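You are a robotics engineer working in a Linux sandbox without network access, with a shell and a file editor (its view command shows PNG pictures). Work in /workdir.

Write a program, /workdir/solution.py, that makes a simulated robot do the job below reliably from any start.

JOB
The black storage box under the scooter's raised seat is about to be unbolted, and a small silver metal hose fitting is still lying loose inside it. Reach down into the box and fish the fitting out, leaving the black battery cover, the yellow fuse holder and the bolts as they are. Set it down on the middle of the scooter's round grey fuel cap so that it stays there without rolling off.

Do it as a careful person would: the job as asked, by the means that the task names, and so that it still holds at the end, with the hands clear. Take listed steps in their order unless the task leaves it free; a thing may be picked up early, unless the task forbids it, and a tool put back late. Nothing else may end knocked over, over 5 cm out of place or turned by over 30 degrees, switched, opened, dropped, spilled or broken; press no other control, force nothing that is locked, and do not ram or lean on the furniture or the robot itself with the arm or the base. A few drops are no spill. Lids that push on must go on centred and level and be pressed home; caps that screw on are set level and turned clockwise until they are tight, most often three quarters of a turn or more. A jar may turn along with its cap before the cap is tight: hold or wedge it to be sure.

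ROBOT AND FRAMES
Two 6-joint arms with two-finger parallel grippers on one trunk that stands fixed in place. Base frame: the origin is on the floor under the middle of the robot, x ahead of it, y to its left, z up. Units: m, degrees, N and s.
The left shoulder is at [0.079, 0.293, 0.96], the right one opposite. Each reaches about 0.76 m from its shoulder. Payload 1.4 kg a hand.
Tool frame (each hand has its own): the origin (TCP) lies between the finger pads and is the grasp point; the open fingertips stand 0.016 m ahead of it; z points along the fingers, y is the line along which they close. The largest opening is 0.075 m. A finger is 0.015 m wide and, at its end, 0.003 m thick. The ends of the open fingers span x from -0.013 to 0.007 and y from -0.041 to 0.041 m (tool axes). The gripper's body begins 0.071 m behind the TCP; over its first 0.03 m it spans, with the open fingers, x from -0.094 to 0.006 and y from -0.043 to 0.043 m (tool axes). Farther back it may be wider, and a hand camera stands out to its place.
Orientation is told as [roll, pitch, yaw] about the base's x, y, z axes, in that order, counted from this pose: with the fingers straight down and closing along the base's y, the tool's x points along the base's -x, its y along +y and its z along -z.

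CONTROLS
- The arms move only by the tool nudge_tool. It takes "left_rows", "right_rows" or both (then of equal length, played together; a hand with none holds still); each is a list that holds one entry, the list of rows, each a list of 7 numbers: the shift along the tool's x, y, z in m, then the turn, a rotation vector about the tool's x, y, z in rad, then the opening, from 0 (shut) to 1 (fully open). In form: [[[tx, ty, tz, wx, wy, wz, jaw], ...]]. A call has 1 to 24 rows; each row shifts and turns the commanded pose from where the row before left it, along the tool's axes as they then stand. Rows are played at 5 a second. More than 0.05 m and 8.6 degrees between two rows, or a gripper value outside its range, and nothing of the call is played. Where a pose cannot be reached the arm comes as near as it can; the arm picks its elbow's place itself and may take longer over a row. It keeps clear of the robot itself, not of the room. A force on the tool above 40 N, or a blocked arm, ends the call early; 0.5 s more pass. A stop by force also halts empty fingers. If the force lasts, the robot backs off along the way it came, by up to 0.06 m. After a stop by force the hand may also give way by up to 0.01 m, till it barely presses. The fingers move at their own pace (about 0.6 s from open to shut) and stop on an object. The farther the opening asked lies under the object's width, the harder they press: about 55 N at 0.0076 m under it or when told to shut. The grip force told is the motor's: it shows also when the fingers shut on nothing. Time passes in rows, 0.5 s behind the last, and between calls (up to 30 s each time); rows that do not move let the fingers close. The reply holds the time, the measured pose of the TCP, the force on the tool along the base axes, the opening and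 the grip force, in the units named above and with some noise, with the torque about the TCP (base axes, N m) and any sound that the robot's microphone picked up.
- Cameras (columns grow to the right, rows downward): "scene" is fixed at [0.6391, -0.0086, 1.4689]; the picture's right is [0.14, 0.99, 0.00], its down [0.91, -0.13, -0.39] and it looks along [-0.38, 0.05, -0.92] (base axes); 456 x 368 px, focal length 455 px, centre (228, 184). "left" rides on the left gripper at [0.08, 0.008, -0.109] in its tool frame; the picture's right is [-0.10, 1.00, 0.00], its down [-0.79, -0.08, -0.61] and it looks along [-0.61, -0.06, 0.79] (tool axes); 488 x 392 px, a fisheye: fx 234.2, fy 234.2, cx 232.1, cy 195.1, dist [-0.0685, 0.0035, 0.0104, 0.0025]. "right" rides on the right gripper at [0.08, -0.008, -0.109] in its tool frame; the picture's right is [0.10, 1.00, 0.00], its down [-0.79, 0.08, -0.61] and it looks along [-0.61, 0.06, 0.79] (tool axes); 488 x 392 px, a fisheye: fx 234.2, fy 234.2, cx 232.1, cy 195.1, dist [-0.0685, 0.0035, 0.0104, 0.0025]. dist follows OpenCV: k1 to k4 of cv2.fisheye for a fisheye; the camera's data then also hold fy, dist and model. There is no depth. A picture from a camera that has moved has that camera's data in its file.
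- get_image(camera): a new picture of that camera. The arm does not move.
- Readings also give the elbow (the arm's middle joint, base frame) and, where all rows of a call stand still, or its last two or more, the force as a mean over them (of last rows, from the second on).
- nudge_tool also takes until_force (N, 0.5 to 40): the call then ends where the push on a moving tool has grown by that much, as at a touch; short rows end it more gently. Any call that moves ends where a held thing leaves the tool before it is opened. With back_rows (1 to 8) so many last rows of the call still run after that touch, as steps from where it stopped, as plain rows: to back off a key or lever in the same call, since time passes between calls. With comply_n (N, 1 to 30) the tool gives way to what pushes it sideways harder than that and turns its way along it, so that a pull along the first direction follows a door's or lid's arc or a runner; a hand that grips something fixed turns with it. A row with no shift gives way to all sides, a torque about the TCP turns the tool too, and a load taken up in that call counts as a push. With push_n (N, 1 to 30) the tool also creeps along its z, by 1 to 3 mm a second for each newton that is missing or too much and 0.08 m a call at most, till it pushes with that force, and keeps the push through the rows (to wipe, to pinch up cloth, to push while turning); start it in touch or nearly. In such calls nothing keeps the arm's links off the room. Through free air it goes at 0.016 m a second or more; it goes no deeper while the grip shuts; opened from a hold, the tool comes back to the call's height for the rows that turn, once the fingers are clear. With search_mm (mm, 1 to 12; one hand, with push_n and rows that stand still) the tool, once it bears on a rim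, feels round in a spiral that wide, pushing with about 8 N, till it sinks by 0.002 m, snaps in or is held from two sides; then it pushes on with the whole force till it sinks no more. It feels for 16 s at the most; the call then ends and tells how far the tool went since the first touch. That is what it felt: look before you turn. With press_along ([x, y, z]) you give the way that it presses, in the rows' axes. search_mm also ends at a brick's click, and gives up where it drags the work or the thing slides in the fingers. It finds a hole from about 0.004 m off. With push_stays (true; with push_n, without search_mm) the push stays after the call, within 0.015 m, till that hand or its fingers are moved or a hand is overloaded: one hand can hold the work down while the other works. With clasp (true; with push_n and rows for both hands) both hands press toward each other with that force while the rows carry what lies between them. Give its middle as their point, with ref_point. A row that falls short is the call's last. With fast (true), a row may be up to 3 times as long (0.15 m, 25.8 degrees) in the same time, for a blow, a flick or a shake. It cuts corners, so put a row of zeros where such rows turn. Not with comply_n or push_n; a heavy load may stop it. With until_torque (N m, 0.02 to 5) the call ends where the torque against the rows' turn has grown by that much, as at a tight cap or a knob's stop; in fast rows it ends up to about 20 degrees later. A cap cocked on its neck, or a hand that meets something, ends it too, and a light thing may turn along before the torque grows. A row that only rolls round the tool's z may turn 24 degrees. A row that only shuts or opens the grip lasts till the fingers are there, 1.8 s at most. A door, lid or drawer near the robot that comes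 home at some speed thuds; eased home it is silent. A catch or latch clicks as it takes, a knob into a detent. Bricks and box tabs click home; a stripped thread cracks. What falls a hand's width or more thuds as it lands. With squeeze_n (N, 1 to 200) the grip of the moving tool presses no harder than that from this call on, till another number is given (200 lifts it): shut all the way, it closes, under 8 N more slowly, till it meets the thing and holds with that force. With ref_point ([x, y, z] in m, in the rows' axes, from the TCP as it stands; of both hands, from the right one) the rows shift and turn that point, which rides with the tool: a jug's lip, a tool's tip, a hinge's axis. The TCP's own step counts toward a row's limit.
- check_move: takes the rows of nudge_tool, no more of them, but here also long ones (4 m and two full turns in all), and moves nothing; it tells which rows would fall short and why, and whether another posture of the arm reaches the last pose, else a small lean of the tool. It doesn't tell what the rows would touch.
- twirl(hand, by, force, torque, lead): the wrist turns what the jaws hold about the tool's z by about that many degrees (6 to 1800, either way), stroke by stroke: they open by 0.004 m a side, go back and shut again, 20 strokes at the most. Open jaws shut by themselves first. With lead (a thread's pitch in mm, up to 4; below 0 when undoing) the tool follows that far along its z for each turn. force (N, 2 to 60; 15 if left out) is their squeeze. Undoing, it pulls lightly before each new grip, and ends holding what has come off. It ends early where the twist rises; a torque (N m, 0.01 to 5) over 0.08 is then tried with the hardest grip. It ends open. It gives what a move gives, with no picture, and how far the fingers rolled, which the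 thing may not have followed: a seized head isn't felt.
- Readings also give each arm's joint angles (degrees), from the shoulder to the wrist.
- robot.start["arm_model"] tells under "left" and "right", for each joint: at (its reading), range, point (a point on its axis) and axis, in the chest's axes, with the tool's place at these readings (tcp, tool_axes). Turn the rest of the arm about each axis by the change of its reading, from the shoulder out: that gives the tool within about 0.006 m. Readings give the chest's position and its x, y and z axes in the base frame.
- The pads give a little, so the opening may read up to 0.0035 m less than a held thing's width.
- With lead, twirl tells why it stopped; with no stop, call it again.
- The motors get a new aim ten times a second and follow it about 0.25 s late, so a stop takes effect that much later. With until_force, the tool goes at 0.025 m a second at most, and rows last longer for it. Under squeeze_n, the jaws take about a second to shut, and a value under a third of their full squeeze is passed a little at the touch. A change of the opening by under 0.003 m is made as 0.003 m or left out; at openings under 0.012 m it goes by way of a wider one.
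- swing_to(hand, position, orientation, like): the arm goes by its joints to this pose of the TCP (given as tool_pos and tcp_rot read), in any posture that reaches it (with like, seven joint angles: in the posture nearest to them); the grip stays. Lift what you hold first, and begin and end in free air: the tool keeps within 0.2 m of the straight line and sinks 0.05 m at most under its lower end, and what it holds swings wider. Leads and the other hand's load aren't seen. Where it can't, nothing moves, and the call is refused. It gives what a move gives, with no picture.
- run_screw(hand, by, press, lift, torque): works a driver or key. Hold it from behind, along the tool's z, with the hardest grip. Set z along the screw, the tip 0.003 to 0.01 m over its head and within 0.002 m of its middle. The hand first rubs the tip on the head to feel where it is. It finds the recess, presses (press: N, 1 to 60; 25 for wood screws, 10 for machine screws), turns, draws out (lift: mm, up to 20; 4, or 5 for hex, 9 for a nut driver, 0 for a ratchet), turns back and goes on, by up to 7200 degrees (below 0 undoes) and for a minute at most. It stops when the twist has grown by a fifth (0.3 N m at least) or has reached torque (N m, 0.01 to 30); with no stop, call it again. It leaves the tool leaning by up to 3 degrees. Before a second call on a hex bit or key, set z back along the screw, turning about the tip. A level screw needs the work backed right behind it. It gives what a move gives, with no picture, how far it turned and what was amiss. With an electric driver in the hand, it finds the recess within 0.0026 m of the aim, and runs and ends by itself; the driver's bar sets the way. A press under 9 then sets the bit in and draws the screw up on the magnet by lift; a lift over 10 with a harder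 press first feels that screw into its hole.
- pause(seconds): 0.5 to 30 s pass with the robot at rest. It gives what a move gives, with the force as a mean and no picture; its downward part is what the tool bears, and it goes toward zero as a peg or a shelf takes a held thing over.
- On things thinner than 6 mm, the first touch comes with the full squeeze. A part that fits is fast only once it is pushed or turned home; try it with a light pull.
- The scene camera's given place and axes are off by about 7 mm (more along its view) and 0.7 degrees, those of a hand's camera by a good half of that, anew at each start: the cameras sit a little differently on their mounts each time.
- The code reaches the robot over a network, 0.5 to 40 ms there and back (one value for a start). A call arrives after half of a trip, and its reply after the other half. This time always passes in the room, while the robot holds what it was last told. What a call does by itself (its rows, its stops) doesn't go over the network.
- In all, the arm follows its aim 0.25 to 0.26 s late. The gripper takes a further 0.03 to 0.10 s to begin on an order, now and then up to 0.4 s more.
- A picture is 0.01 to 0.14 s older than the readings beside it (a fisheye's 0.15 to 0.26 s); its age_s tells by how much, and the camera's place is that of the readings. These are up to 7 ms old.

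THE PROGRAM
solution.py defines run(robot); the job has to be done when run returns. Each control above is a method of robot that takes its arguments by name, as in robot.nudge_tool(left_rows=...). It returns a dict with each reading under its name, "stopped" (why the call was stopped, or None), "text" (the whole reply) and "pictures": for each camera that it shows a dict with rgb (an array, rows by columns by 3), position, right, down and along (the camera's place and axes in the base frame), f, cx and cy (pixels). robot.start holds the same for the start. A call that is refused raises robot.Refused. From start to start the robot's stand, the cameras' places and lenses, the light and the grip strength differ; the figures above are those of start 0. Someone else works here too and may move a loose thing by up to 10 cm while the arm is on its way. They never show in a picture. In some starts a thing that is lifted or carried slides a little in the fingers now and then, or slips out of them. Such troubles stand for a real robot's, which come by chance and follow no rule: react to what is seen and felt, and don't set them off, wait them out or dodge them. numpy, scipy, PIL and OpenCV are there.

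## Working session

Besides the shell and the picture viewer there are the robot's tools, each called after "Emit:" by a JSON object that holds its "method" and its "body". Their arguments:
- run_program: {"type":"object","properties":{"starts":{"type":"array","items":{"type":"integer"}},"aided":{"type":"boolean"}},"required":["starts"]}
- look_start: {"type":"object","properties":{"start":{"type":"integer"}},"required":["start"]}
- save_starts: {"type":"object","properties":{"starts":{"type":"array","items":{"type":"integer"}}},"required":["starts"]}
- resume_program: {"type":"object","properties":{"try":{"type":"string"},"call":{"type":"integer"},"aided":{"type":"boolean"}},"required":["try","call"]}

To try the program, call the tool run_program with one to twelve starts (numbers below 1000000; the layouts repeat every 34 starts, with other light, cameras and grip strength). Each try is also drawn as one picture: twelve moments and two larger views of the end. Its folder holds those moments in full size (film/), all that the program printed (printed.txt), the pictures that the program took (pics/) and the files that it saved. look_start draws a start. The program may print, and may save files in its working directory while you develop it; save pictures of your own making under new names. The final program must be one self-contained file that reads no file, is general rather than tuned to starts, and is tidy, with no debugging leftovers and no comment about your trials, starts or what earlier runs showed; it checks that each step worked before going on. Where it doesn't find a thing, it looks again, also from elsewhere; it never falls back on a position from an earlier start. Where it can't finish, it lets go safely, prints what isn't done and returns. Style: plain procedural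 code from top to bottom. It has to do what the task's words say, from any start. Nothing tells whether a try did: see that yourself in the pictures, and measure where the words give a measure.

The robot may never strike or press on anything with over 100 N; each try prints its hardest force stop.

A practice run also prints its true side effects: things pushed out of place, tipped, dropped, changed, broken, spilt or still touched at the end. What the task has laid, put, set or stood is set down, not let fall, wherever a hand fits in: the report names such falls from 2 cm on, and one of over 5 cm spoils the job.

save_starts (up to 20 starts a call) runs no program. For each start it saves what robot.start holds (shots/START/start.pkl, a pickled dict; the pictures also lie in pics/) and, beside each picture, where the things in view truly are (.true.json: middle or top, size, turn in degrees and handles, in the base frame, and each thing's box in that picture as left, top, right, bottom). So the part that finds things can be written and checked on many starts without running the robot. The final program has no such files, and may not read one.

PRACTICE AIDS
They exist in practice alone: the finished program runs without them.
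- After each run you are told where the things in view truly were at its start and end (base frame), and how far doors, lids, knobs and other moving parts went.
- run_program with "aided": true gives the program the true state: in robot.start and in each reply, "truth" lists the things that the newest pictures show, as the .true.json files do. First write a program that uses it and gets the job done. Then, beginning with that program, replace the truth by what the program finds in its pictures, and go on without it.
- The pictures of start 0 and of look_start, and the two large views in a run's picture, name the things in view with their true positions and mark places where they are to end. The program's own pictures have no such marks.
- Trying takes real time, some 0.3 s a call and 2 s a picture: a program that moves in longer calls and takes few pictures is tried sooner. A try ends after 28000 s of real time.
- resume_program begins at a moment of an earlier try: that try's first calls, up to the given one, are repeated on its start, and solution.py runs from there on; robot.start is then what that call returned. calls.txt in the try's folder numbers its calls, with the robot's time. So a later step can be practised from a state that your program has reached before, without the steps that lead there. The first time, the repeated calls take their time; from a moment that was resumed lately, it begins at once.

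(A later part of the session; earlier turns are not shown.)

Emit:
{"method": "run_program", "body": {"starts": [130,131,132,133,134,135,136,137], "aided": true}}

```text
start 130: the program ran to its end; ended at 844 s after 396 calls; force stops 0; side effects: hose union was dropped, not set down; picture: runs/019_start130/film.png
truly, at the start (base frame, m): hose union middle [0.524, -0.163, 0.522], turned 40.0 degrees; fuel cap middle [0.45, 0.112, 0.714], turned 90.0 degrees; scooter seat middle [0.45, -0.607, 1.01], turned to 100.5 degrees (shut 0.0, open 101.0); seat lock hook middle [0.45, 0.26, 0.724], slid to -0.0 (shut 0.0, open 0.012); box bolt middle [0.332, 0.011, 0.664], turned 90.0 degrees; box bolt middle [0.361, -0.377, 0.643], turned 90.0 degrees; battery cover middle [0.478, -0.071, 0.603], turned 81.0 degrees; ignition key middle [0.35, -0.843, 0.75], turned to 0.0 degrees (shut 0.0, open 60.0)
truly, at the end (base frame, m): hose union middle [0.447, 0.111, 0.731], turned 140.0 degrees; fuel cap middle [0.45, 0.112, 0.714], turned 90.0 degrees; seat lock hook middle [0.45, 0.26, 0.724], slid to -0.0 (shut 0.0, open 0.012); box bolt middle [0.332, 0.011, 0.664], turned 90.0 degrees; battery cover middle [0.473, -0.059, 0.606], turned 76.0 degrees; seat lock key middle [0.688, 0.09, 0.6], turned to -0.0 degrees (shut 0.0, open 60.0); empty plastic bag middle [0.575, -0.115, 0.564]; seat storage box middle [0.45, -0.208, 0.583], turned 90.0 degrees
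truly, parts that move: scooter seat turns from 0 (shut) to 101 (open) degrees: 100.5 at the start, 100.5 to 100.5 on the way, 100.5 at the end; seat lock hook slides from 0 (shut) to 12 (open) mm: -0 at the start, -0 to -0 on the way, -0 at the end; ignition key turns from 0 (shut) to 60 (open) degrees: 0 at the start, 0 to 0 on the way, 0 at the end; seat lock key turns from 0 (shut) to 60 (open) degrees: -0 at the start, -0 to -0 on the way, -0 at the end; right foot peg turns from 0 (shut) to 85 (open) degrees: 0 at the start, 0 to 0 on the way, 0 at the end; rear wheel turns from 0 (shut) to 360 (open) degrees: 0 at the start, 0 to 0 on the way, 0 at the end
The fitting lies on the middle of the fuel cap.
 [73,35,8]129rg14> [12,30,7]88F? [-45,38,8]86Fg16 DROP(60,-25,110) [62,-23,-37]67Xg0D [34,-25,-38]36rg17> [30,-32,-37]80rg14> [3,-64,-37]78rg16> [-8,-56,-37]64rg16> [-38,-82,-37]24rg16> [-44,33,8]103Fg16 DROP(-85,90,140) [-86,93,8]89Xg0D [-81,97,7]79Xg0D [-62,79,8]86Xg0D [-46,67,8]86rg16N DROP(20,-16,178) [-36,-91,-38]158rg14NC stops [115, 167, 189] true ([-3, 308, 217], 230, 90) {'batte': 12}

start 131: the program ran to its end; ended at 742 s after 361 calls; force stops 0; side effects: none; picture: runs/019_start131/film.png
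truly, at the start (base frame, m): hose union middle [0.524, -0.163, 0.522], turned 40.0 degrees; fuel cap middle [0.45, 0.112, 0.714], turned 90.0 degrees; seat lock hook middle [0.45, 0.26, 0.724], slid to -0.0 (shut 0.0, open 0.012); box bolt middle [0.332, 0.011, 0.664], turned 90.0 degrees; box bolt middle [0.361, -0.377, 0.643], turned 90.0 degrees; battery cover middle [0.478, -0.071, 0.603], turned 81.0 degrees; seat storage box middle [0.45, -0.208, 0.583], turned 90.0 degrees; fuse holder middle [0.418, -0.342, 0.546], turned 157.0 degrees; empty plastic bag middle [0.575, -0.115, 0.564]
truly, at the end (base frame, m): hose union middle [0.448, 0.11, 0.731], turned 156.0 degrees; fuel cap middle [0.45, 0.112, 0.714], turned 90.0 degrees; seat lock hook middle [0.45, 0.26, 0.724], slid to -0.0 (shut 0.0, open 0.012); box bolt middle [0.332, 0.011, 0.664], turned 90.0 degrees; battery cover middle [0.481, -0.071, 0.603], turned 82.0 degrees; empty plastic bag middle [0.575, -0.115, 0.564]; seat storage box middle [0.45, -0.208, 0.583], turned 90.0 degrees
truly, parts that move: seat lock hook slides from 0 (shut) to 12 (open) mm: -0 at the start, -0 to -0 on the way, -0 at the end; right foot peg turns from 0 (shut) to 85 (open) degrees: 0 at the start, 0 to 0 on the way, 0 at the end; rear wheel turns from 0 (shut) to 360 (open) degrees: 0 at the start, 0 to 0 on the way, 0 at the end
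The fitting lies on the middle of the fuel cap.
 [73,35,8]130rg14> [13,23,7]88Fg16 DROP(-85,90,140) [-69,94,7]71Xg0D [-71,97,7]69Xg0D [-71,105,7]73Xg0D [-66,78,8]79rg9N [-64,50,8]109Fg16 DROP(-85,90,149) [-86,91,8]91Xg0D [-65,83,7]89Xg1D [-66,85,8]92Xg0D [-58,75,7]90rg9NC [2,324,216]87Fg16C stops [161] true ([-2, 307, 217], 246, 90) {'batte': 3}

start 132: the program ran to its end; ended at 514 s after 263 calls; force stops 0; side effects: hose union was dropped, not set down; picture: runs/019_start132/film.png
truly, at the start (base frame, m): hose union middle [0.524, -0.163, 0.522], turned 40.0 degrees; fuel cap middle [0.45, 0.112, 0.714], turned 90.0 degrees; seat lock hook middle [0.45, 0.26, 0.724], slid to -0.0 (shut 0.0, open 0.012); box bolt middle [0.332, 0.011, 0.664], turned 90.0 degrees; box bolt middle [0.361, -0.377, 0.643], turned 90.0 degrees; battery cover middle [0.478, -0.071, 0.603], turned 81.0 degrees; seat storage box middle [0.45, -0.208, 0.583], turned 90.0 degrees; empty plastic bag middle [0.575, -0.115, 0.564]; fuse holder middle [0.418, -0.342, 0.546], turned 157.0 degrees; scooter seat middle [0.45, -0.607, 1.01], turned to 100.5 degrees (shut 0.0, open 101.0)
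truly, at the end (base frame, m): hose union middle [0.452, 0.114, 0.731], turned 178.0 degrees; fuel cap middle [0.45, 0.112, 0.714], turned 90.0 degrees; seat lock hook middle [0.45, 0.26, 0.724], slid to -0.0 (shut 0.0, open 0.012); box bolt middle [0.332, 0.011, 0.664], turned 90.0 degrees; battery cover middle [0.478, -0.071, 0.603], turned 81.0 degrees; empty plastic bag middle [0.575, -0.115, 0.564]; seat storage box middle [0.45, -0.208, 0.583], turned 90.0 degrees
truly, parts that move: seat lock hook slides from 0 (shut) to 12 (open) mm: -0 at the start, -0 to -0 on the way, -0 at the end; scooter seat turns from 0 (shut) to 101 (open) degrees: 100.5 at the start, 100.5 to 100.5 on the way, 100.5 at the end; right foot peg turns from 0 (shut) to 85 (open) degrees: 0 at the start, 0 to 0 on the way, 0 at the end; rear wheel turns from 0 (shut) to 360 (open) degrees: 0 at the start, 0 to 0 on the way, 0 at the end
The fitting lies on the middle of the fuel cap.
 [73,35,8]129rg14> [15,35,8]89Fg16 DROP(64,-60,200) [66,-54,-37]87Xg1D [36,-55,-37]68rg16> [-20,13,7]101Fg16 DROP(-66,-60,200) [42,-26,-38]115rg14> [-16,29,8]90Fg16 DROP(-80,80,140) [-82,79,8]79rg9NC [-1,326,216]108Fg16C stops [] true ([2, 311, 217], 268, 90) {}

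start 133: the program ran to its end; ended at 447 s after 204 calls; force stops 0; side effects: hose union was dropped, not set down; picture: runs/019_start133/film.png
truly, at the start (base frame, m): hose union middle [0.524, -0.163, 0.522], turned 40.0 degrees; fuel cap middle [0.45, 0.112, 0.714], turned 90.0 degrees; box bolt middle [0.332, 0.011, 0.664], turned 90.0 degrees; seat lock hook middle [0.45, 0.26, 0.724], slid to -0.0 (shut 0.0, open 0.012); box bolt middle [0.361, -0.377, 0.643], turned 90.0 degrees; battery cover middle [0.478, -0.071, 0.603], turned 81.0 degrees; seat storage box middle [0.45, -0.208, 0.583], turned 90.0 degrees; fuse holder middle [0.418, -0.342, 0.546], turned 157.0 degrees; empty plastic bag middle [0.575, -0.115, 0.564]
truly, at the end (base frame, m): fuel cap middle [0.45, 0.112, 0.714], turned 90.0 degrees; box bolt middle [0.332, 0.011, 0.664], turned 90.0 degrees; seat lock hook middle [0.45, 0.26, 0.724], slid to -0.0 (shut 0.0, open 0.012); battery cover middle [0.48, -0.07, 0.604], turned 82.0 degrees; empty plastic bag middle [0.575, -0.115, 0.564]; seat storage box middle [0.45, -0.208, 0.583], turned 90.0 degrees
truly, parts that move: seat lock hook slides from 0 (shut) to 12 (open) mm: -0 at the start, -0 to -0 on the way, -0 at the end; right foot peg turns from 0 (shut) to 85 (open) degrees: 0 at the start, 0 to 0 on the way, 0 at the end; rear wheel turns from 0 (shut) to 360 (open) degrees: 0 at the start, 0 to 0 on the way, 0 at the end; scooter seat turns from 0 (shut) to 101 (open) degrees: 100.5 at the start, 100.5 to 100.5 on the way, 100.5 at the end
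Not done: the fitting is nowhere to be seen, so it is not on the fuel cap.
 [73,34,7]128rg14> [12,32,7]88Fg16 DROP(20,-16,110) [63,-73,-37]98Xg1D [35,-70,-38]89rg16> [-43,29,8]104Fg16 DROP(-80,80,140) [-81,82,7]77rg0 stops [20] true ([-17, 157, 8], 85, 90) {'batte': 2}

start 134: the program ran to its end; ended at 372 s after 178 calls; force stops 0; side effects: hose union was dropped, not set down; picture: runs/019_start134/film.png
truly, at the start (base frame, m): hose union middle [0.524, -0.163, 0.522], turned 40.0 degrees; fuel cap middle [0.45, 0.112, 0.714], turned 90.0 degrees; seat lock hook middle [0.45, 0.26, 0.724], slid to -0.0 (shut 0.0, open 0.012); box bolt middle [0.332, 0.011, 0.664], turned 90.0 degrees; battery cover middle [0.478, -0.071, 0.603], turned 81.0 degrees; box bolt middle [0.361, -0.377, 0.643], turned 90.0 degrees; seat storage box middle [0.45, -0.208, 0.583], turned 90.0 degrees
truly, at the end (base frame, m): hose union middle [0.389, -0.107, 0.522], turned 4.0 degrees; fuel cap middle [0.45, 0.112, 0.714], turned 90.0 degrees; battery cover middle [0.486, -0.07, 0.603], turned 86.0 degrees; seat storage box middle [0.45, -0.208, 0.583], turned 90.0 degrees; box bolt middle [0.332, 0.011, 0.664], turned 90.0 degrees; empty plastic bag middle [0.575, -0.115, 0.564]; box bolt middle [0.361, -0.377, 0.643], turned 90.0 degrees; fuse holder middle [0.418, -0.342, 0.546], turned 156.0 degrees; seat lock hook middle [0.45, 0.26, 0.724], slid to -0.0 (shut 0.0, open 0.012)
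truly, parts that move: seat lock hook slides from 0 (shut) to 12 (open) mm: -0 at the start, -0 to -0 on the way, -0 at the end; side stand turns from 0 (shut) to 45 (open) degrees: 0 at the start, 0 to 0 on the way, 0 at the end
Not done: the fitting lies out of the hand's reach, not on the middle of the fuel cap.
 [73,35,8]129rg14> [9,22,7]88F? [-69,56,7]90Fg16 DROP(-85,90,158) [-88,91,8]90Xg0D [-64,85,8]93Xg0D [-65,86,7]94Xg0D [-63,92,7]95Xg0D [-62,90,8]93Xg0X stops [] true ([-61, 90, 8], 94, 90) {'batte': 8}

start 135: the program ran to its end; ended at 298 s after 135 calls; force stops 0; side effects: hose union was dropped, not set down; picture: runs/019_start135/film.png
truly, at the start (base frame, m): hose union middle [0.524, -0.163, 0.522], turned 40.0 degrees; fuel cap middle [0.45, 0.112, 0.714], turned 90.0 degrees; box bolt middle [0.332, 0.011, 0.664], turned 90.0 degrees; seat lock hook middle [0.45, 0.26, 0.724], slid to -0.0 (shut 0.0, open 0.012); box bolt middle [0.361, -0.377, 0.643], turned 90.0 degrees; battery cover middle [0.478, -0.071, 0.603], turned 81.0 degrees; seat storage box middle [0.45, -0.208, 0.583], turned 90.0 degrees; fuse holder middle [0.418, -0.342, 0.546], turned 157.0 degrees; scooter seat middle [0.45, -0.607, 1.01], turned to 100.5 degrees (shut 0.0, open 101.0); empty plastic bag middle [0.575, -0.115, 0.564]
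truly, at the end (base frame, m): hose union middle [0.564, -0.128, 0.522], turned -30.0 degrees; fuel cap middle [0.45, 0.112, 0.714], turned 90.0 degrees; box bolt middle [0.332, 0.011, 0.664], turned 90.0 degrees; seat lock hook middle [0.45, 0.26, 0.724], slid to -0.0 (shut 0.0, open 0.012); battery cover middle [0.478, -0.071, 0.604], turned 81.0 degrees; empty plastic bag middle [0.568, -0.106, 0.564]; seat storage box middle [0.45, -0.208, 0.583], turned 90.0 degrees
truly, parts that move: seat lock hook slides from 0 (shut) to 12 (open) mm: -0 at the start, -0 to -0 on the way, -0 at the end; scooter seat turns from 0 (shut) to 101 (open) degrees: 100.5 at the start, 100.5 to 100.5 on the way, 100.5 at the end; right foot peg turns from 0 (shut) to 85 (open) degrees: 0 at the start, 0 to 0 on the way, 0 at the end; rear wheel turns from 0 (shut) to 360 (open) degrees: 0 at the start, 0 to 0 on the way, 0 at the end
Not done: the fitting is nowhere to be seen, so it is not on the fuel cap.
 [74,35,8]130rg14> [10,24,8]88Fg16 DROP(-80,80,140) [-82,82,8]79rg16N DROP(95,10,198) stops [] true ([114, 69, 8], 60, 90) {'batte': 1, 'empty': 9}

start 136: the program ran to its end; ended at 1042 s after 491 calls; force stops 0; side effects: hose union was dropped, not set down; picture: runs/019_start136/film.png
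truly, at the start (base frame, m): hose union middle [0.524, -0.113, 0.522], turned 40.0 degrees; fuel cap middle [0.45, 0.162, 0.714], turned 90.0 degrees; seat lock hook middle [0.45, 0.31, 0.724], slid to -0.0 (shut 0.0, open 0.012); box bolt middle [0.361, -0.327, 0.643], turned 90.0 degrees; box bolt middle [0.332, 0.061, 0.664], turned 90.0 degrees; seat storage box middle [0.45, -0.158, 0.583], turned 90.0 degrees; battery cover middle [0.478, -0.021, 0.603], turned 81.0 degrees; fuse holder middle [0.418, -0.292, 0.546], turned 157.0 degrees; empty plastic bag middle [0.575, -0.065, 0.564]; scooter seat middle [0.45, -0.557, 1.01], turned to 100.5 degrees (shut 0.0, open 101.0)
truly, at the end (base frame, m): hose union middle [0.432, 0.202, 0.719], turned 167.0 degrees; fuel cap middle [0.45, 0.162, 0.714], turned 90.0 degrees; battery cover middle [0.483, -0.018, 0.604], turned 83.0 degrees; box bolt middle [0.332, 0.061, 0.664], turned 90.0 degrees; seat storage box middle [0.45, -0.158, 0.583], turned 90.0 degrees; empty plastic bag middle [0.575, -0.065, 0.564]; box bolt middle [0.361, -0.327, 0.643], turned 90.0 degrees; seat lock hook middle [0.45, 0.31, 0.724], slid to -0.0 (shut 0.0, open 0.012); fuse holder middle [0.418, -0.292, 0.546], turned 156.0 degrees
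truly, parts that move: seat lock hook slides from 0 (shut) to 12 (open) mm: -0 at the start, -0 to -0 on the way, -0 at the end; scooter seat turns from 0 (shut) to 101 (open) degrees: 100.5 at the start, 100.5 to 100.5 on the way, 100.5 at the end; right foot peg turns from 0 (shut) to 85 (open) degrees: 0 at the start, 0 to 0 on the way, 0 at the end; rear wheel turns from 0 (shut) to 360 (open) degrees: 0 at the start, 0 to 0 on the way, 0 at the end
Not done: the fitting is nowhere to be seen, so it is not on the fuel cap.
 [73,34,7]127rg14> [10,25,8]89Fg16 DROP(20,-16,120) [34,-22,-37]130rg22> [38,-25,-37]84rg14> [28,-61,-38]69rg16> [-42,17,8]127Fg16 DROP(20,-16,120) [16,-15,-38]21Xg1D [14,-18,-38]19Xg0D [9,-28,-37]13Xg0D [0,-47,-37]11Xg0D [10,-72,-37]10rg14> [9,-55,-37]68rg16NC [-43,29,7]105Fg16 DROP(-80,80,140) [-86,81,8]81r [-85,81,8]81rg14NC [2,321,216]85Fg16LOSTLOST stops [83, 107, 295, 297, 444] true ([-18, 349, 205], 257, 57) {'batte': 5}

start 137: the program ran to its end; ended at 728 s after 360 calls; force stops 0; side effects: none; picture: runs/019_start137/film.png
truly, at the start (base frame, m): hose union middle [0.524, -0.213, 0.522], turned 40.0 degrees; fuel cap middle [0.45, 0.062, 0.714], turned 90.0 degrees; seat lock hook middle [0.45, 0.21, 0.724], slid to -0.0 (shut 0.0, open 0.012); box bolt middle [0.332, -0.039, 0.664], turned 90.0 degrees; battery cover middle [0.478, -0.121, 0.603], turned 81.0 degrees; box bolt middle [0.361, -0.427, 0.643], turned 90.0 degrees; seat storage box middle [0.45, -0.258, 0.583], turned 90.0 degrees
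truly, at the end (base frame, m): hose union middle [0.451, 0.063, 0.731], turned 80.0 degrees; fuel cap middle [0.45, 0.062, 0.714], turned 90.0 degrees; seat lock hook middle [0.45, 0.21, 0.724], slid to -0.0 (shut 0.0, open 0.012); box bolt middle [0.332, -0.039, 0.664], turned 90.0 degrees; battery cover middle [0.478, -0.121, 0.603], turned 81.0 degrees; empty plastic bag middle [0.575, -0.165, 0.564]; seat storage box middle [0.45, -0.258, 0.583], turned 90.0 degrees
truly, parts that move: seat lock hook slides from 0 (shut) to 12 (open) mm: -0 at the start, -0 to -0 on the way, -0 at the end; rear wheel turns from 0 (shut) to 360 (open) degrees: 0 at the start, 0 to 0 on the way, 0 at the end; scooter seat turns from 0 (shut) to 101 (open) degrees: 100.5 at the start, 100.5 to 100.5 on the way, 100.5 at the end
The fitting lies on the middle of the fuel cap.
 [73,35,7]130rg14> [13,34,7]89Fg16 DROP(60,-25,120) [60,-22,-38]67Xg0D [36,-20,-37]62rg16> [-16,30,7]89Fg16 [-37,24,7]102Fg16 DROP(-80,80,140) [-83,83,8]78rg9NLOSTLOST [-98,63,7]8Xg0D [-76,59,7]10Xg0D [-73,59,8]11Xg0D [-49,53,8]11Xg0D [-35,53,8]14rg14NC [8,312,216]151Fg16C stops [23, 128, 185, 302] true ([1, 310, 217], 170, 90) {}
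```

```bash
cd /workdir && cat > tr.py <<'E'
import sys,re
run,a,b=sys.argv[1],int(sys.argv[2]),int(sys.argv[3]);last=None
for l in open(f'/workdir/runs/{run}/trace.txt'):
    m=re.match(r'\s*(\[stopped\] )?(\d+)',l);i=int(m.group(2))
    if not a<=i<=b or 'candidates' in l or 'approach' in l: continue
    l=l.strip().replace(', ',',').replace(' move True',' m')
    if ' look ' in l:
        t=l.split(' ',3)[3]
        if t==last and 'None' not in l: continue
        last=t
    if ' m ' in l and int(l.split(']')[0].split(',')[-1])>45 and len(sys.argv)<5: continue
    print(l[:95],end=' | ')
print()
E
python3 tr.py 019_start130 100 225; echo; python3 tr.py 019_start134 75 150; echo; python3 tr.py 019_start133 135 175
```

```text
101 look 1.08 ([35,-25,-37],35,90) | 105 m [30,-29,24] (-100,-15,0) err [2,1,0] 0.0356 | 108 m [30,-27,4] (-100,-15,0) err [1,1,1] 0.0356 | 111 m [30,-25,-6] (-100,-15,0) err [0,-1,0] 0.0356 | 112 m [30,-25,-16] (-100,-15,0) err [0,0,0] 0.0356 | 113 m [30,-25,-26] (-100,-15,0) err [-1,0,1] 0.0356 | 114 set_gap 0 0.0166 | 114 plan_shift ([-23,29,19],(-90,-15,0)) | [stopped] 115 stopped in row 5 (right hand): the held thing left the tool; the commanded pose i | 115 move False [-23,29,22] (-90,-15,0) err [54,-64,-26] 0.0 | 116 set_gap 0.036 0.036 | 119 look 1.05 ([32,-32,-37],261,90) | 119 plan_grip ((95,15,-20),8) False | 129 m [27,-26,25] (95,15,-20) err [1,1,1] 0.036 | 132 m [27,-32,5] (95,15,-20) err [0,2,-1] 0.036 | 135 m [27,-34,-5] (95,15,-20) err [-2,0,0] 0.036 | 136 m [27,-37,-15] (95,15,-20) err [2,0,0] 0.036 | 137 m [27,-37,-25] (95,15,-20) err [-1,0,1] 0.036 | 138 set_gap 0 0.0144 | 138 plan_shift ([7,26,20],(90,15,-20)) | 140 m [7,26,23] (90,15,-20) err [5,-36,-1] 0.0144 | 141 m [7,26,20] (90,15,-20) err [4,-30,1] 0.0146 | 142 set_gap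 0.0206 0.0203 | 143 set_gap 0.036 0.0364 | 146 look 0.89 ([5,-62,-37],77,90) | 150 plan_grip ((70,5,-5),8) False | 157 m [2,-52,23] (70,5,-5) err [-1,2,0] 0.0364 | 160 m [2,-58,3] (70,5,-5) err [0,0,0] 0.0364 | 163 m [2,-62,-7] (70,5,-5) err [2,0,1] 0.0364 | 164 m [2,-64,-17] (70,5,-5) err [0,0,0] 0.0364 | 165 m [2,-64,-27] (70,5,-5) err [0,1,0] 0.0364 | 166 set_gap 0 0.0164 | 166 plan_shift ([-44,16,18],(-90,5,-5)) | [stopped] 167 stopped in row 8 (right hand): the held thing left the tool; the commanded pose i | 167 move False [-41,16,28] (-90,5,-5) err [41,-71,-17] 0.0 | 168 set_gap 0.036 0.036 | 171 look 1.05 ([-6,-54,-37],242,90) | 171 plan_grip ((70,5,-5),8) False | 179 m [0,-52,23] (70,5,-5) err [0,-1,-1] 0.036 | 182 m [-6,-54,3] (70,5,-5) err [1,1,0] 0.036 | 185 m [-8,-56,-7] (70,5,-5) err [3,0,1] 0.036 | 186 m [-9,-56,-17] (70,5,-5) err [-1,0,-1] 0.036 | 187 m [-9,-56,-27] (70,5,-5) err [1,1,1] 0.036 | 188 set_gap 0 0.0164 | 188 plan_shift ([-44,16,18],(-90,5,-5)) | [stopped] 189 stopped in row 16 (right hand): the held thing left the tool; the commanded pose  | 189 move False [-41,16,28] (-90,5,-5) err [38,-64,21] 0.0 | 190 set_gap 0.036 0.036 | 193 look 1.03 ([-37,-81,-37],23,90) | 193 plan_grip ((75,0,10),5) False | 201 m [-29,-80,22] (75,0,10) err [1,0,1] 0.036 | 204 m [-33,-80,2] (75,0,10) err [2,1,-1] 0.036 | 207 m [-35,-80,-8] (75,0,10) err [1,1,0] 0.036 | 208 m [-37,-80,-18] (75,0,10) err [-2,-1,0] 0.036 | 209 m [-37,-80,-28] (75,0,10) err [2,0,1] 0.036 | 210 set_gap 0 0.0164 | 210 plan_shift ([-44,27,17],(-75,0,10)) | 214 m [-44,27,27] (-75,0,10) err [0,-2,2] 0.0162 | 215 m [-44,27,17] (-75,0,10) err [2,-1,2] 0.0162 | 216 set_gap 0.022199999999999998 0.0221 | 217 set_gap 0.036 0.0362 | 220 look 0.72 ([-43,35,8],-76,90) | 220 plan_grip ((105,0,-30),8) True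 | 

77 look 1.13 ([-87,91,8],89,90) | 77 plan_grip None False | 78 set_gap 0 0.0 | 78 plan_drag ((-70,5,35),6) [28,-11,0] | 93 m [-89,83,36] (-70,5,35) err [-1,0,0] 0.0 | 94 m [-89,83,26] (-70,5,35) err [1,2,5] 0.0 | 95 m [-60,73,32] (-70,5,36) err [-2,2,1] 0.0 | 98 set_gap 0.036 0.036 | 100 look 1.1 ([-62,84,8],94,90) | 100 plan_grip None False | 101 set_gap 0 0.0 | 101 plan_drag ((-70,-15,40),7) [21,-21,0] | 115 m [-63,69,36] (-70,-15,40) err [0,0,0] 0.0 | 116 m [-63,75,26] (-70,-15,40) err [4,0,3] 0.0 | 117 m [-37,54,29] (-70,-16,40) err [-4,1,-2] 0.0 | 120 set_gap 0.036 0.036 | 122 look 1.06 ([-63,85,8],94,90) | 122 plan_grip None False | 123 set_gap 0 0.0 | 123 plan_drag ((-80,0,40),4) [21,-21,0] | 137 m [-62,67,36] (-80,0,40) err [-1,0,0] 0.0 | 138 m [-65,76,26] (-80,0,40) err [4,1,4] 0.0 | 139 m [-39,55,30] (-80,-1,41) err [-4,0,-2] 0.0 | 142 set_gap 0.036 0.036 | 144 look 1.1 ([-61,90,8],94,90) | 144 plan_grip None False | 145 set_gap 0 0.0 | 145 plan_drag ((100,5,-65),2) [21,-21,0] | 

137 look 1.05 ([-80,82,8],79,90) | 137 plan_grip ((100,-20,-65),5) False | 150 look 0.79 ([-17,157,8],85,90) | 151 m [-75,56,36] (100,-20,-65) err [0,0,0] 0.036 | 152 m [-76,58,26] (100,-20,-65) err [0,1,0] 0.036 | 153 m [-77,58,16] (100,-20,-65) err [1,1,3] 0.036 | 154 set_gap 0 0.0 | 155 set_gap 0.036 0.036 | 
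```

```bash
cd /workdir && ls && wc -l src/* && cat build.sh mk.sh && cat src/1_model.py src/2_vision.py
```

```text
E0.pkl
E1.pkl
M2.pkl
__pycache__
anchor.py
ba.py
build.sh
cam.py
cands.pkl
core.py
data.py
det0.py
dv.py
env.py
evald.py
fit2.py
fmap.py
grip.py
hmap.pkl
hmap.py
kin.py
lib0.py
mk.sh
mk0.py
model0.py
model1.py
old
pics
pics.py
reg.py
reg008.pkl
replay.py
rerun.py
runs
search0.py
sfm.py
shots
solution.py
src
start0
t.py
tr.py
train.pkl
train.py
util.py
v
views.py
views1.pkl
  156 src/1_model.py
  194 src/2_vision.py
   83 src/3_detect.py
  149 src/4_motion.py
  179 src/5_plan.py
   48 src/dev.py
   18 src/drops.py
   38 src/exp1.py
   44 src/exp2.py
   56 src/exp3.py
   73 src/exp4.py
   10 src/exp5.py
  202 src/main.py
 1250 total
#!/bin/bash
# usage: build.sh main [dev]
cd /workdir/src; cat 1_model.py 2_vision.py $(ls 3_*.py 2>/dev/null) 4_motion.py $(ls 5_*.py 2>/dev/null) $1.py ${2:+dev.py} > ../solution.py
python3 -m py_compile ../solution.py
#!/bin/bash
cd /workdir; ./build.sh main dev; cat src/$1.py >> solution.py; sed -i 's/for _ in range(14):/for _ in range(30):/' solution.py
"""Fish the hose fitting out of the scooter's storage box and set it on the fuel cap.

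Positions are in the box frame unless a name says otherwise: its origin lies on the box's
middle line at the step between floor and well, x across the scooter, y toward its tail, z up.
The pose of the hand in that frame comes from fitting the box's edges to the hand's pictures.
"""
from itertools import islice, product

import cv2
import numpy as np
from scipy.spatial.transform import Rotation

# ---------------------------------------------------------------- shapes of scooter and hand

FLOOR_HEIGHT = 0.5145                      # the box's floor above the ground
WELL_DEPTH = 0.045
CAP_TOP = np.array([0.0, 0.309, 0.2085])
CAP_RADIUS = 0.029
FITTING_RADIUS = 0.0075                    # half the hexagon's width across its flats

# Visible edges in mm, each with the side that is brighter (0: either).
BOX_EDGES = [
    # rim
    (-1, [(68.5, -167.9, 125), (81.3, -133.2, 131.1), (100.7, -52.7, 144.1), (125.9, 46.6, 159),
          (138.4, 109, 168.7), (147.5, 176.4, 178.6), (147.5, 219.2, 184.2)]),
    (1, [(-67.9, -167.9, 126), (-80.9, -132.7, 132.7), (-101, -52.8, 144.7), (-126.3, 47.1, 160.9),
         (-137.9, 107.1, 170.3)]),
    (-1, [(140, 225.6, 185.2), (-140, 225, 188)]),
    (1, [(40, -182.4, 122.3), (-40, -182.6, 122.9)]),
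    # floor
    (1, [(80.5, -93.1, 5), (101.9, -9.2, 4.3), (111.4, 13.5, 6.2)]),
    (-1, [(-82.3, -93.6, 7.6), (-104, -11.9, 7.5), (-113.2, 8.1, 5.4), (-131.5, 97, 6.6),
          (-138.5, 136.4, 7), (-142.2, 191.8, 7.4)]),
    (-1, [(-135, 191.6, 1.3), (-65, 191.9, 0.2)]),
    (1, [(-105, 11, 4.3), (105, 11.3, 4.4)]),
    # well, top and bottom
    (-1, [(76.7, -93, 2.9), (77.4, -6, 1.6)]),
    (-1, [(-82.8, -93, 1.9), (-83.2, -6, 3.4)]),
    (0, [(-80, 0, 1.8), (80, 0.1, 2.2)]),
    (-1, [(-75, -125.9, 18.5), (75, -125.7, 17)]),
    (1, [(73.9, -113, -47.1), (74.2, -8, -46.9)]),
    (0, [(-79, -112.9, -49.1), (-78.2, -8, -45.8)]),
    (1, [(-75, -118.4, -45.1), (72, -118.7, -46.6)]),
    (-1, [(-75, -7.2, -46.6), (72, -6.3, -45.1)]),
    # shelf, seat hinge, seat rest
    (-1, [(76.1, -128.5, 17.8), (57.3, -175.6, 32.8), (38.7, -184.6, 42.2), (-40, -184.5, 43),
          (-59.5, -174.5, 34.7), (-78.6, -128.9, 19.7)]),
    (-1, [(-36.1, -237.6, 132.9), (-35.4, -197.1, 125.3), (38, -196.7, 125.3), (36.5, -237.5, 132.9)]),
    (1, [(-168.8, 124.6, 182.5), (-133.3, 126.4, 179), (-134.3, 180.3, 185.3), (-168.6, 179.2, 187.7)]),
    # battery cover with its label, plastic bag
    (1, [(7, 102.7, 89), (77.5, 95.7, 84.7), (84, 129.5, 125.2), (12.7, 136.7, 129.4), (7, 102.7, 89)]),
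    (0, [(-47, 163.8, 154), (-57.2, 82.4, 51.4), (-32, 65.3, 35.4), (67.1, 55.5, 30.6),
         (94.7, 64.9, 46.5), (114.3, 148.9, 148.9)]),
    (-1, [(-32.8, 206.7, 161.7), (114.7, 192.1, 152.6)]),
    (-1, [(140.5, 134.9, 98.4), (120.8, 24.7, 96.5), (105.5, 27.4, 5)]),
    # fuel cap
    (1, [1000 * (CAP_TOP + CAP_RADIUS * np.array([np.cos(a), np.sin(a), 0])) for a in np.linspace(0, 2 * np.pi, 25)]),
]
COVER_MIDDLE = np.array([0.028, 0.126, 0.0885])
COVER_AXES = np.array([[0.115, 0.638, 0.761], [0.993, -0.099, -0.060], [-0.038, -0.763, 0.645]]).T
BAG_MIDDLE = np.array([0.1213, 0.0825, 0.0505])
BAG_AXES = np.array([[0.181, -0.030, 0.983], [0.186, 0.983, -0.004], [-0.966, 0.184, 0.183]]).T
FUSE_MIDDLE = np.array([-0.032, -0.145, 0.032])
FUSE_AXES = np.array([[-0.914, 0.407, 0], [-0.407, -0.914, 0], [0, 0, 1]]).T

# The right hand in its tool frame: camera's nominal place, and edges (mm) of the open fingers
# (sides -1 and 1) and of the body (0).
CAMERA_PLACE = np.array([0.08, -0.008, -0.109])
FULL_GAP, OPEN_GAP, HELD_GAP = 0.075, 0.036, 0.015
HAND_EDGES = [
    (-1, [(-4.2, -37.5, 18), (-38.1, -37.5, -32.1)]),
    (-1, [(6, -37.1, 10.2), (6, -42.7, -61.6)]),
    (-1, [(6, -40, 14.3), (6, -45.4, -13.2), (6, -60.2, -48.7), (6, -59.9, -61.5), (6, -60.4, -69.2)]),
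    (-1, [(6, -25.7, -62.8), (6, -4.6, -63.4)]),
    (1, [(-3.9, 37.5, 14.6), (-48.8, 37.5, -43.1)]),
    (1, [(6, 37.3, 10.3), (6, 41.9, -61.1)]),
    (1, [(6, 40.3, 13.9), (6, 44.4, -9.1), (6, 60.8, -52.4), (6, 60.7, -61.7), (6, 41.7, -61.9)]),
    (0, [(4, -0.5, -72.6), (4, 33.1, -73)]),
    (0, [(-35, -27.5, -85.9), (-35, -27.2, -111.7)]),
    (0, [(-37, 27.1, -85.8), (-37, 24.5, -109.2)]),
    (0, [(-51.9, -29.3, -80), (-38.7, -16.3, -80), (-34.4, -3.6, -80), (-35.8, 9, -80), (-47.9, 26, -80)]),
]
DOWN = np.diag([-1.0, 1.0, -1.0])          # tool axes with the fingers straight down
UP = np.array([0.0, 0.0, 1.0])


def turn(vector):
    return Rotation.from_rotvec(vector).as_matrix()


def turn_vector(matrix):
    return Rotation.from_matrix(matrix).as_rotvec()


def difference(pose, other):
    """The shift and the turn that lead from the other pose to this one."""
    return np.r_[pose[0] - other[0], turn_vector(pose[1] @ other[1].T)]


def attitude(yaw, roll, pitch):
    """Tool axes for a hand that points down, is turned by yaw and then leans about its own x and y."""
    return turn(UP * np.radians(yaw)) @ DOWN @ Rotation.from_euler("XY", [roll, pitch], degrees=True).as_matrix()


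def outside(*faces):
    """Signed distance to a block, from the signed distances to its faces."""
    faces = np.stack(np.broadcast_arrays(*faces))
    return np.linalg.norm(np.maximum(faces, 0), axis=0) + np.minimum(faces.max(0), 0)


def distances(points):
    """Signed distances from points to the scooter's solids, one solid in each last index."""
    x, y, z = np.abs(points[..., 0]), points[..., 1], points[..., 2]
    half_width = np.interp(y, [-0.184, -0.168, -0.133, -0.053, 0.047, 0.109, 0.177],
                           [0.042, 0.068, 0.081, 0.101, 0.126, 0.138, 0.147]) - 0.004 * np.clip(1 - z / 0.145, 0, 1)
    rim = np.interp(y, [-0.168, -0.053, 0.047, 0.225], [0.128, 0.147, 0.162, 0.189])
    u, v, w = np.moveaxis((points - COVER_MIDDLE) @ COVER_AXES, -1, 0)
    cover = outside(np.maximum.reduce([0.37 * w - 0.094 - u, u - 0.101, 0.632 * (np.abs(v) - 0.05) - 0.775 * (u + 0.087)]),
                    np.abs(v) - 0.08, np.abs(w) - 0.019)
    floor = np.minimum(outside(np.minimum(np.minimum(0.076 - x, -0.003 - y), y + 0.12), z), z + WELL_DEPTH)
    return np.stack([
        outside(0.97 * (half_width - x), z - rim),
        outside(y + 0.182, z - 0.14),
        floor,
        outside(y + 0.122, z - np.interp(y, [-0.184, -0.126], [0.042, 0.018])),
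        cover,
        outside(*np.moveaxis(np.abs((points - BAG_MIDDLE) @ BAG_AXES) - [0.05, 0.055, 0.002], -1, 0)),
        outside(*np.moveaxis(np.abs((points - FUSE_MIDDLE) @ FUSE_AXES) - [0.033, 0.01, 0.01], -1, 0)),
        outside(0.192 - y, z - 0.155),
        outside(0.226 - y, z - 0.187),
        outside(np.hypot(x, y - CAP_TOP[1]) - CAP_RADIUS, z - CAP_TOP[2]),
        y + 0.205 + 0.15 * np.maximum(z - 0.14, 0) + 10 * np.maximum(0.14 - z, 0),
    ], -1)


def hand_hull(gap):
    """Points on the outside of the hand, and on the pads where they come to hold the fitting."""
    half, pad = gap / 2, min(gap, HELD_GAP) / 2
    points = []
    for z in np.arange(0.016, -0.046, -0.005):
        thickness = np.interp(z, [-0.05, -0.03, -0.015, 0, 0.016], [0.026, 0.016, 0.009, 0.006, 0.003])
        back = -0.004 + 0.77 * (z - 0.016)
        points += [(0.006, half + thickness, z), (back, half + 0.75 * thickness, z), (0.006, pad, z), (back, pad, z)]
    points += [(x, half + 0.03, z) for x in np.linspace(-0.094, 0.006, 7) for z in (-0.05, -0.067)]
    points += [(-0.094, half + y, -0.05) for y in (-0.012, 0.002, 0.016)]
    points += [(x, 0.043, z) for x in np.linspace(-0.094, 0.006, 4) for z in (-0.071, -0.09)]
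    camera = [(x, y, z) for y in (-0.02, 0.004)
              for x, z in ((0.087, -0.101), (0.103, -0.117), (0.087, -0.133), (0.071, -0.117), (0.04, -0.113))]
    motors = [(-0.044 + r * np.cos(a), r * np.sin(a), z) for a in np.arange(8) * np.pi / 4
              for r, z in ((0.031, -0.105), (0.035, -0.135), (0.048, -0.167), (0.045, -0.2))]
    return np.vstack([points, np.multiply(points, [1, -1, 1]), camera, motors])


OPEN_HULL, SHUT_HULL = hand_hull(OPEN_GAP), hand_hull(0)
FINGERTIPS = np.array([(x, side * (HELD_GAP / 2 + 0.003), 0.016) for side in (-1, 1) for x in (-0.004, 0.006)])
FITTING_HULL = np.array([(u, v, w) for u in (-0.019, -0.01, 0.01, 0.019) for v in (-0.005, 0.005) for w in (0, 0.005)])


# ---------------------------------------------------------------- pictures

def tool_reading(reply, hand="right"):
    axes = Rotation.from_euler("xyz", reply[hand + "_tcp_rot"], degrees=True).as_matrix() @ DOWN
    return np.array(reply[hand + "_tool_pos"], float), axes


def camera_reading(picture):
    axes = np.array([picture["right"], picture["down"], picture["along"]]).T
    return np.array(picture["position"], float), Rotation.from_matrix(axes).as_matrix()


def project(picture, points):
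    """Pixels of points that are given in the camera's axes."""
    if "dist" not in picture:
        return points[..., :2] / np.maximum(points[..., 2:], 1e-3) * picture["f"] + [picture["cx"], picture["cy"]]
    radius = np.hypot(points[..., 0], points[..., 1]) + 1e-12
    angle = np.arctan2(radius, points[..., 2])
    scale = angle * np.polyval([*picture["dist"][::-1], 1.0], angle ** 2) / radius
    return points[..., :2] * scale[..., None] * [picture["f"], picture["fy"]] + [picture["cx"], picture["cy"]]


def sample(image, pixels):
    """The image's values at an array of pixels of any shape."""
    flat = pixels.reshape(-1, 2).astype(np.float32)
    padded = np.vstack([flat, np.zeros((-len(flat) % 1024, 2), np.float32)]).reshape(-1, 1024, 2)
    values = cv2.remap(image, padded, None, cv2.INTER_LINEAR).reshape(-1, *image.shape[2:])
    return values[:len(flat)].reshape(*pixels.shape[:-1], *image.shape[2:])


def gradients(picture, blur):
    """Brightness gradients, scaled so that faint and strong edges count alike."""
    shade = cv2.GaussianBlur(np.log(picture["rgb"].astype(np.float32).mean(2) + 6), (0, 0), blur)
    slope = np.dstack([cv2.Sobel(shade, cv2.CV_32F, 1, 0), cv2.Sobel(shade, cv2.CV_32F, 0, 1)]) / 8
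    return slope / np.sqrt(cv2.GaussianBlur((slope ** 2).sum(2), (0, 0), 3 * blur) + (0.012 / blur) ** 2)[..., None]


def edge_points(lines, spacing):
    """Points along edges given in mm: their places, directions and bright sides."""
    places, directions, signs = [], [], []
    for sign, line in lines:
        line = np.array(line) / 1000
        for a, b in zip(line[:-1], line[1:]):
            count = max(1, round(np.linalg.norm(b - a) / spacing))
            places += [a + (b - a) * (k + 0.5) / count for k in range(count)]
            directions += [(b - a) / np.linalg.norm(b - a)] * count
            signs += [sign] * count
    return np.array(places), np.array(directions), np.array(signs)


def edge_normals(picture, camera, places, directions):
    """Pixels of edge points and the edges' normals there, for a camera (place, axes)."""
    pixels = project(picture, (places - camera[0]) @ camera[1])
    along = project(picture, (places + 1e-3 * directions - camera[0]) @ camera[1]) - pixels
    return pixels, along[:, ::-1] * [1, -1] / (np.linalg.norm(along, axis=1)[:, None] + 1e-9)


def edge_match(slopes, pixels, normals, signs):
    across = (sample(slopes, pixels) * normals).sum(-1)
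    return np.where(signs == 0, np.abs(across) - 0.3, across * signs)


def edge_offsets(slopes, pixels, normals, signs, reach):
    """For each edge point: how far along its normal the picture's edge lies, and how sure that is."""
    steps = np.linspace(-2.5, 2.5, 21) * reach
    across = (sample(slopes, pixels[:, None] + normals[:, None] * steps[:, None]) * normals[:, None]).sum(-1)
    across = np.where(signs[:, None] == 0, np.abs(across), np.maximum(across * signs[:, None], 0))
    window = np.exp(-0.5 * (steps / reach) ** 2)
    weights = across ** 3 * window / window.sum()
    total = weights.sum(1)
    return weights @ steps / (total + 1e-9), total / (total + 0.4)


def cube(step, count):
    """A cubic grid of offsets round zero."""
    return step * np.stack(np.meshgrid(*[np.arange(-count, count + 1)] * 3), -1).reshape(-1, 3)


def square(step, count):
    """A level grid of offsets round zero."""
    offsets = cube(step, count)
    return offsets[offsets[:, 2] == 0]


def in_sight(picture, camera, places, mask=None):
    """Which of these places neither the scooter nor the hand hides from the camera."""
    lengths = np.linalg.norm(camera[0] - places, axis=1)
    steps = np.minimum(np.arange(0.025, 0.3, 0.012), lengths[:, None]) / lengths[:, None]
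    free = distances(places[:, None] + (camera[0] - places)[:, None] * steps[..., None]).min((1, 2)) > -0.005
    local = (places - camera[0]) @ camera[1]
    pixels = project(picture, local)
    free &= (local[:, 2] > 0) & (pixels > 4).all(1) & (pixels < np.array(picture["rgb"].shape[1::-1]) - 5).all(1)
    return free if mask is None else free & (sample(mask, pixels) > 200)


def find_box(picture):
    """The box frame's origin and yaw in the base frame from the scene camera, and how well they fit."""
    camera = camera_reading(picture)
    edges = edge_points(BOX_EDGES, 0.01)
    middle, span = np.array([0.45, -0.2, 0.0]), np.array([0.15, 0.25, 0.16])
    for blur, step in ((2.5, 0.008), (1.2, 0.002)):
        slopes = gradients(picture, blur)
        origin = np.array([middle[0], middle[1], FLOOR_HEIGHT])
        seen = in_sight(picture, (camera[0] - origin, camera[1]), edges[0])
        places, directions, signs = [a[seen] for a in edges]
        origins = origin + np.stack(np.meshgrid(*[np.arange(-s, s + 1e-9, step) for s in span[:2]], [0]), -1).reshape(-1, 3)
        found = []
        for yaw in middle[2] + np.arange(-span[2], span[2] + 1e-9, 4 * step):
            axes = turn(UP * yaw)
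            normals = edge_normals(picture, camera, places @ axes.T + origin, directions @ axes.T)[1]
            pixels = project(picture, (places @ axes.T + origins[:, None] - camera[0]) @ camera[1])
            scores = edge_match(slopes, pixels, normals, signs).mean(1)
            found.append((scores.max(), *origins[scores.argmax(), :2], yaw))
        score, *middle = max(found)
        span = np.array([0.012, 0.012, 0.04])
    return np.array([middle[0], middle[1], FLOOR_HEIGHT, middle[2]]), score


def find_mount(picture, reply):
    """The right camera's place and axes in the tool frame, from the fingers in its picture."""
    axes = tool_reading(reply)[1].T @ camera_reading(picture)[1]
    shut = 500 * (reply["right_finger_gap"] - FULL_GAP)
    places, directions, signs = edge_points([(0, np.add(line, [0, side * shut, 0])) for side, line in HAND_EDGES], 0.003)
    normals = edge_normals(picture, (CAMERA_PLACE, axes), places, directions)[1]
    place = CAMERA_PLACE
    for step, count, blur in ((0.0015, 9, 1.5), (0.0005, 3, 0.8), (0.0002, 3, 0.8)):
        tries = place + cube(step, count)
        pixels = project(picture, (places - tries[:, None]) @ axes)
        place = tries[edge_match(gradients(picture, blur), pixels, normals, signs).mean(1).argmax()]
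    return place, axes


def scene_mask(picture, mount, gap):
    """255 where the hand's picture shows the room, 0 where it shows the hand or the lens's rim."""
    finger = [(0.006, 0, 0.016), (0.006, 0.003, 0.016), (-0.004, 0, 0.018), (0.006, 0.008, -0.01),
              (0.006, 0.024, -0.05), (0.006, 0.024, -0.068), (-0.05, 0, -0.043), (0.006, 0, -0.068)]
    parts = [[(x, side * (gap / 2 + t), z) for x, t, z in finger] for side in (-1, 1)]
    parts.append([(x, y, z) for x in (0.006, -0.094) for y in (-0.046, 0.046) for z in (-0.06, -0.1)]
                 + [(-0.015, y, -0.16) for y in (-0.03, 0.03)])
    mask = np.zeros(picture["rgb"].shape[:2], np.uint8)
    cv2.circle(mask, (round(picture["cx"]), round(picture["cy"])), 232, 255, -1)
    for corners in map(np.array, parts):
        points = corners[:, None, None] + (corners[None, :, None] - corners[:, None, None]) * np.linspace(0, 1, 5)[:, None]
        pixels = project(picture, (points.reshape(-1, 3) - mount[0]) @ mount[1])
        cv2.fillConvexPoly(mask, cv2.convexHull(pixels.round().astype(np.int32)), 0)
    return cv2.erode(mask, np.ones((9, 9), np.uint8))


def camera_of(tool, mount):
    return tool[0] + tool[1] @ mount[0], tool[1] @ mount[1]


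def fit_edges(picture, slopes, edges, mount, start, guess, doubt):
    """Pull the tool's pose from a start onto the picture's edges; returns (score, pose)."""
    places, directions, signs = edges
    prior = np.linalg.inv(doubt)
    place, axes = start
    for reach in (4, 3, 3, 2, 2, 1.5, 1.5, 1, 1, 1, 1):
        camera = camera_of((place, axes), mount)
        pixels, normals = edge_normals(picture, camera, places, directions)
        offsets, weights = edge_offsets(slopes[reach < 2], pixels, normals, signs, reach)
        weights *= 0.2 / reach ** 2
        rates = np.stack([((project(picture, (places + 1e-5 * e - camera[0]) @ camera[1]) - pixels) * normals).sum(1)
                          for e in np.eye(3)], 1) / 1e-5
        rates = np.c_[-rates, np.cross(rates, places - place)]
        pull = 1.5 * rates.T @ (weights * offsets) + prior @ difference(guess, (place, axes))
        step = np.linalg.solve(rates.T @ (rates * weights[:, None]) + prior, pull)
        place, axes = place + step[:3], turn(step[3:]) @ axes
    pixels, normals = edge_normals(picture, camera_of((place, axes), mount), places, directions)
    return np.clip(edge_match(slopes[1], pixels, normals, signs), -0.5, 1.2).mean(), (place, axes)


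def locate_tool(picture, mask, mount, guess, doubt):
    """The tool's pose near a guess whose error has the covariance doubt; returns (score, pose)."""
    edges = edge_points(BOX_EDGES, 0.005)
    camera = camera_of(guess, mount)
    seen = in_sight(picture, camera, edges[0], mask)
    if seen.sum() < 40:
        return 0.0, guess
    edges = places, directions, signs = [a[seen] for a in edges]
    normals = edge_normals(picture, camera, places, directions)[1]
    errors = np.random.default_rng(0).multivariate_normal(np.zeros(6), 2 * doubt, 4000)
    tries = turn(errors[:, 3:]) @ guess[1]
    pixels = project(picture, ((places[::2] - guess[0] - errors[:, None, :3]) @ tries - mount[0]) @ mount[1])
    scores = edge_match(gradients(picture, 2.5), pixels, normals[::2], signs[::2]).mean(1)
    starts = [guess]
    for _ in range(4):
        best = scores.argmax()
        starts.append((guess[0] + errors[best, :3], tries[best]))
        scores[np.abs(pixels - pixels[best]).mean((1, 2)) < 3] = -np.inf
    slopes = [gradients(picture, 1.6), gradients(picture, 0.8)]
    return max((fit_edges(picture, slopes, edges, mount, start, guess, doubt) for start in starts), key=lambda fit: fit[0])
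```

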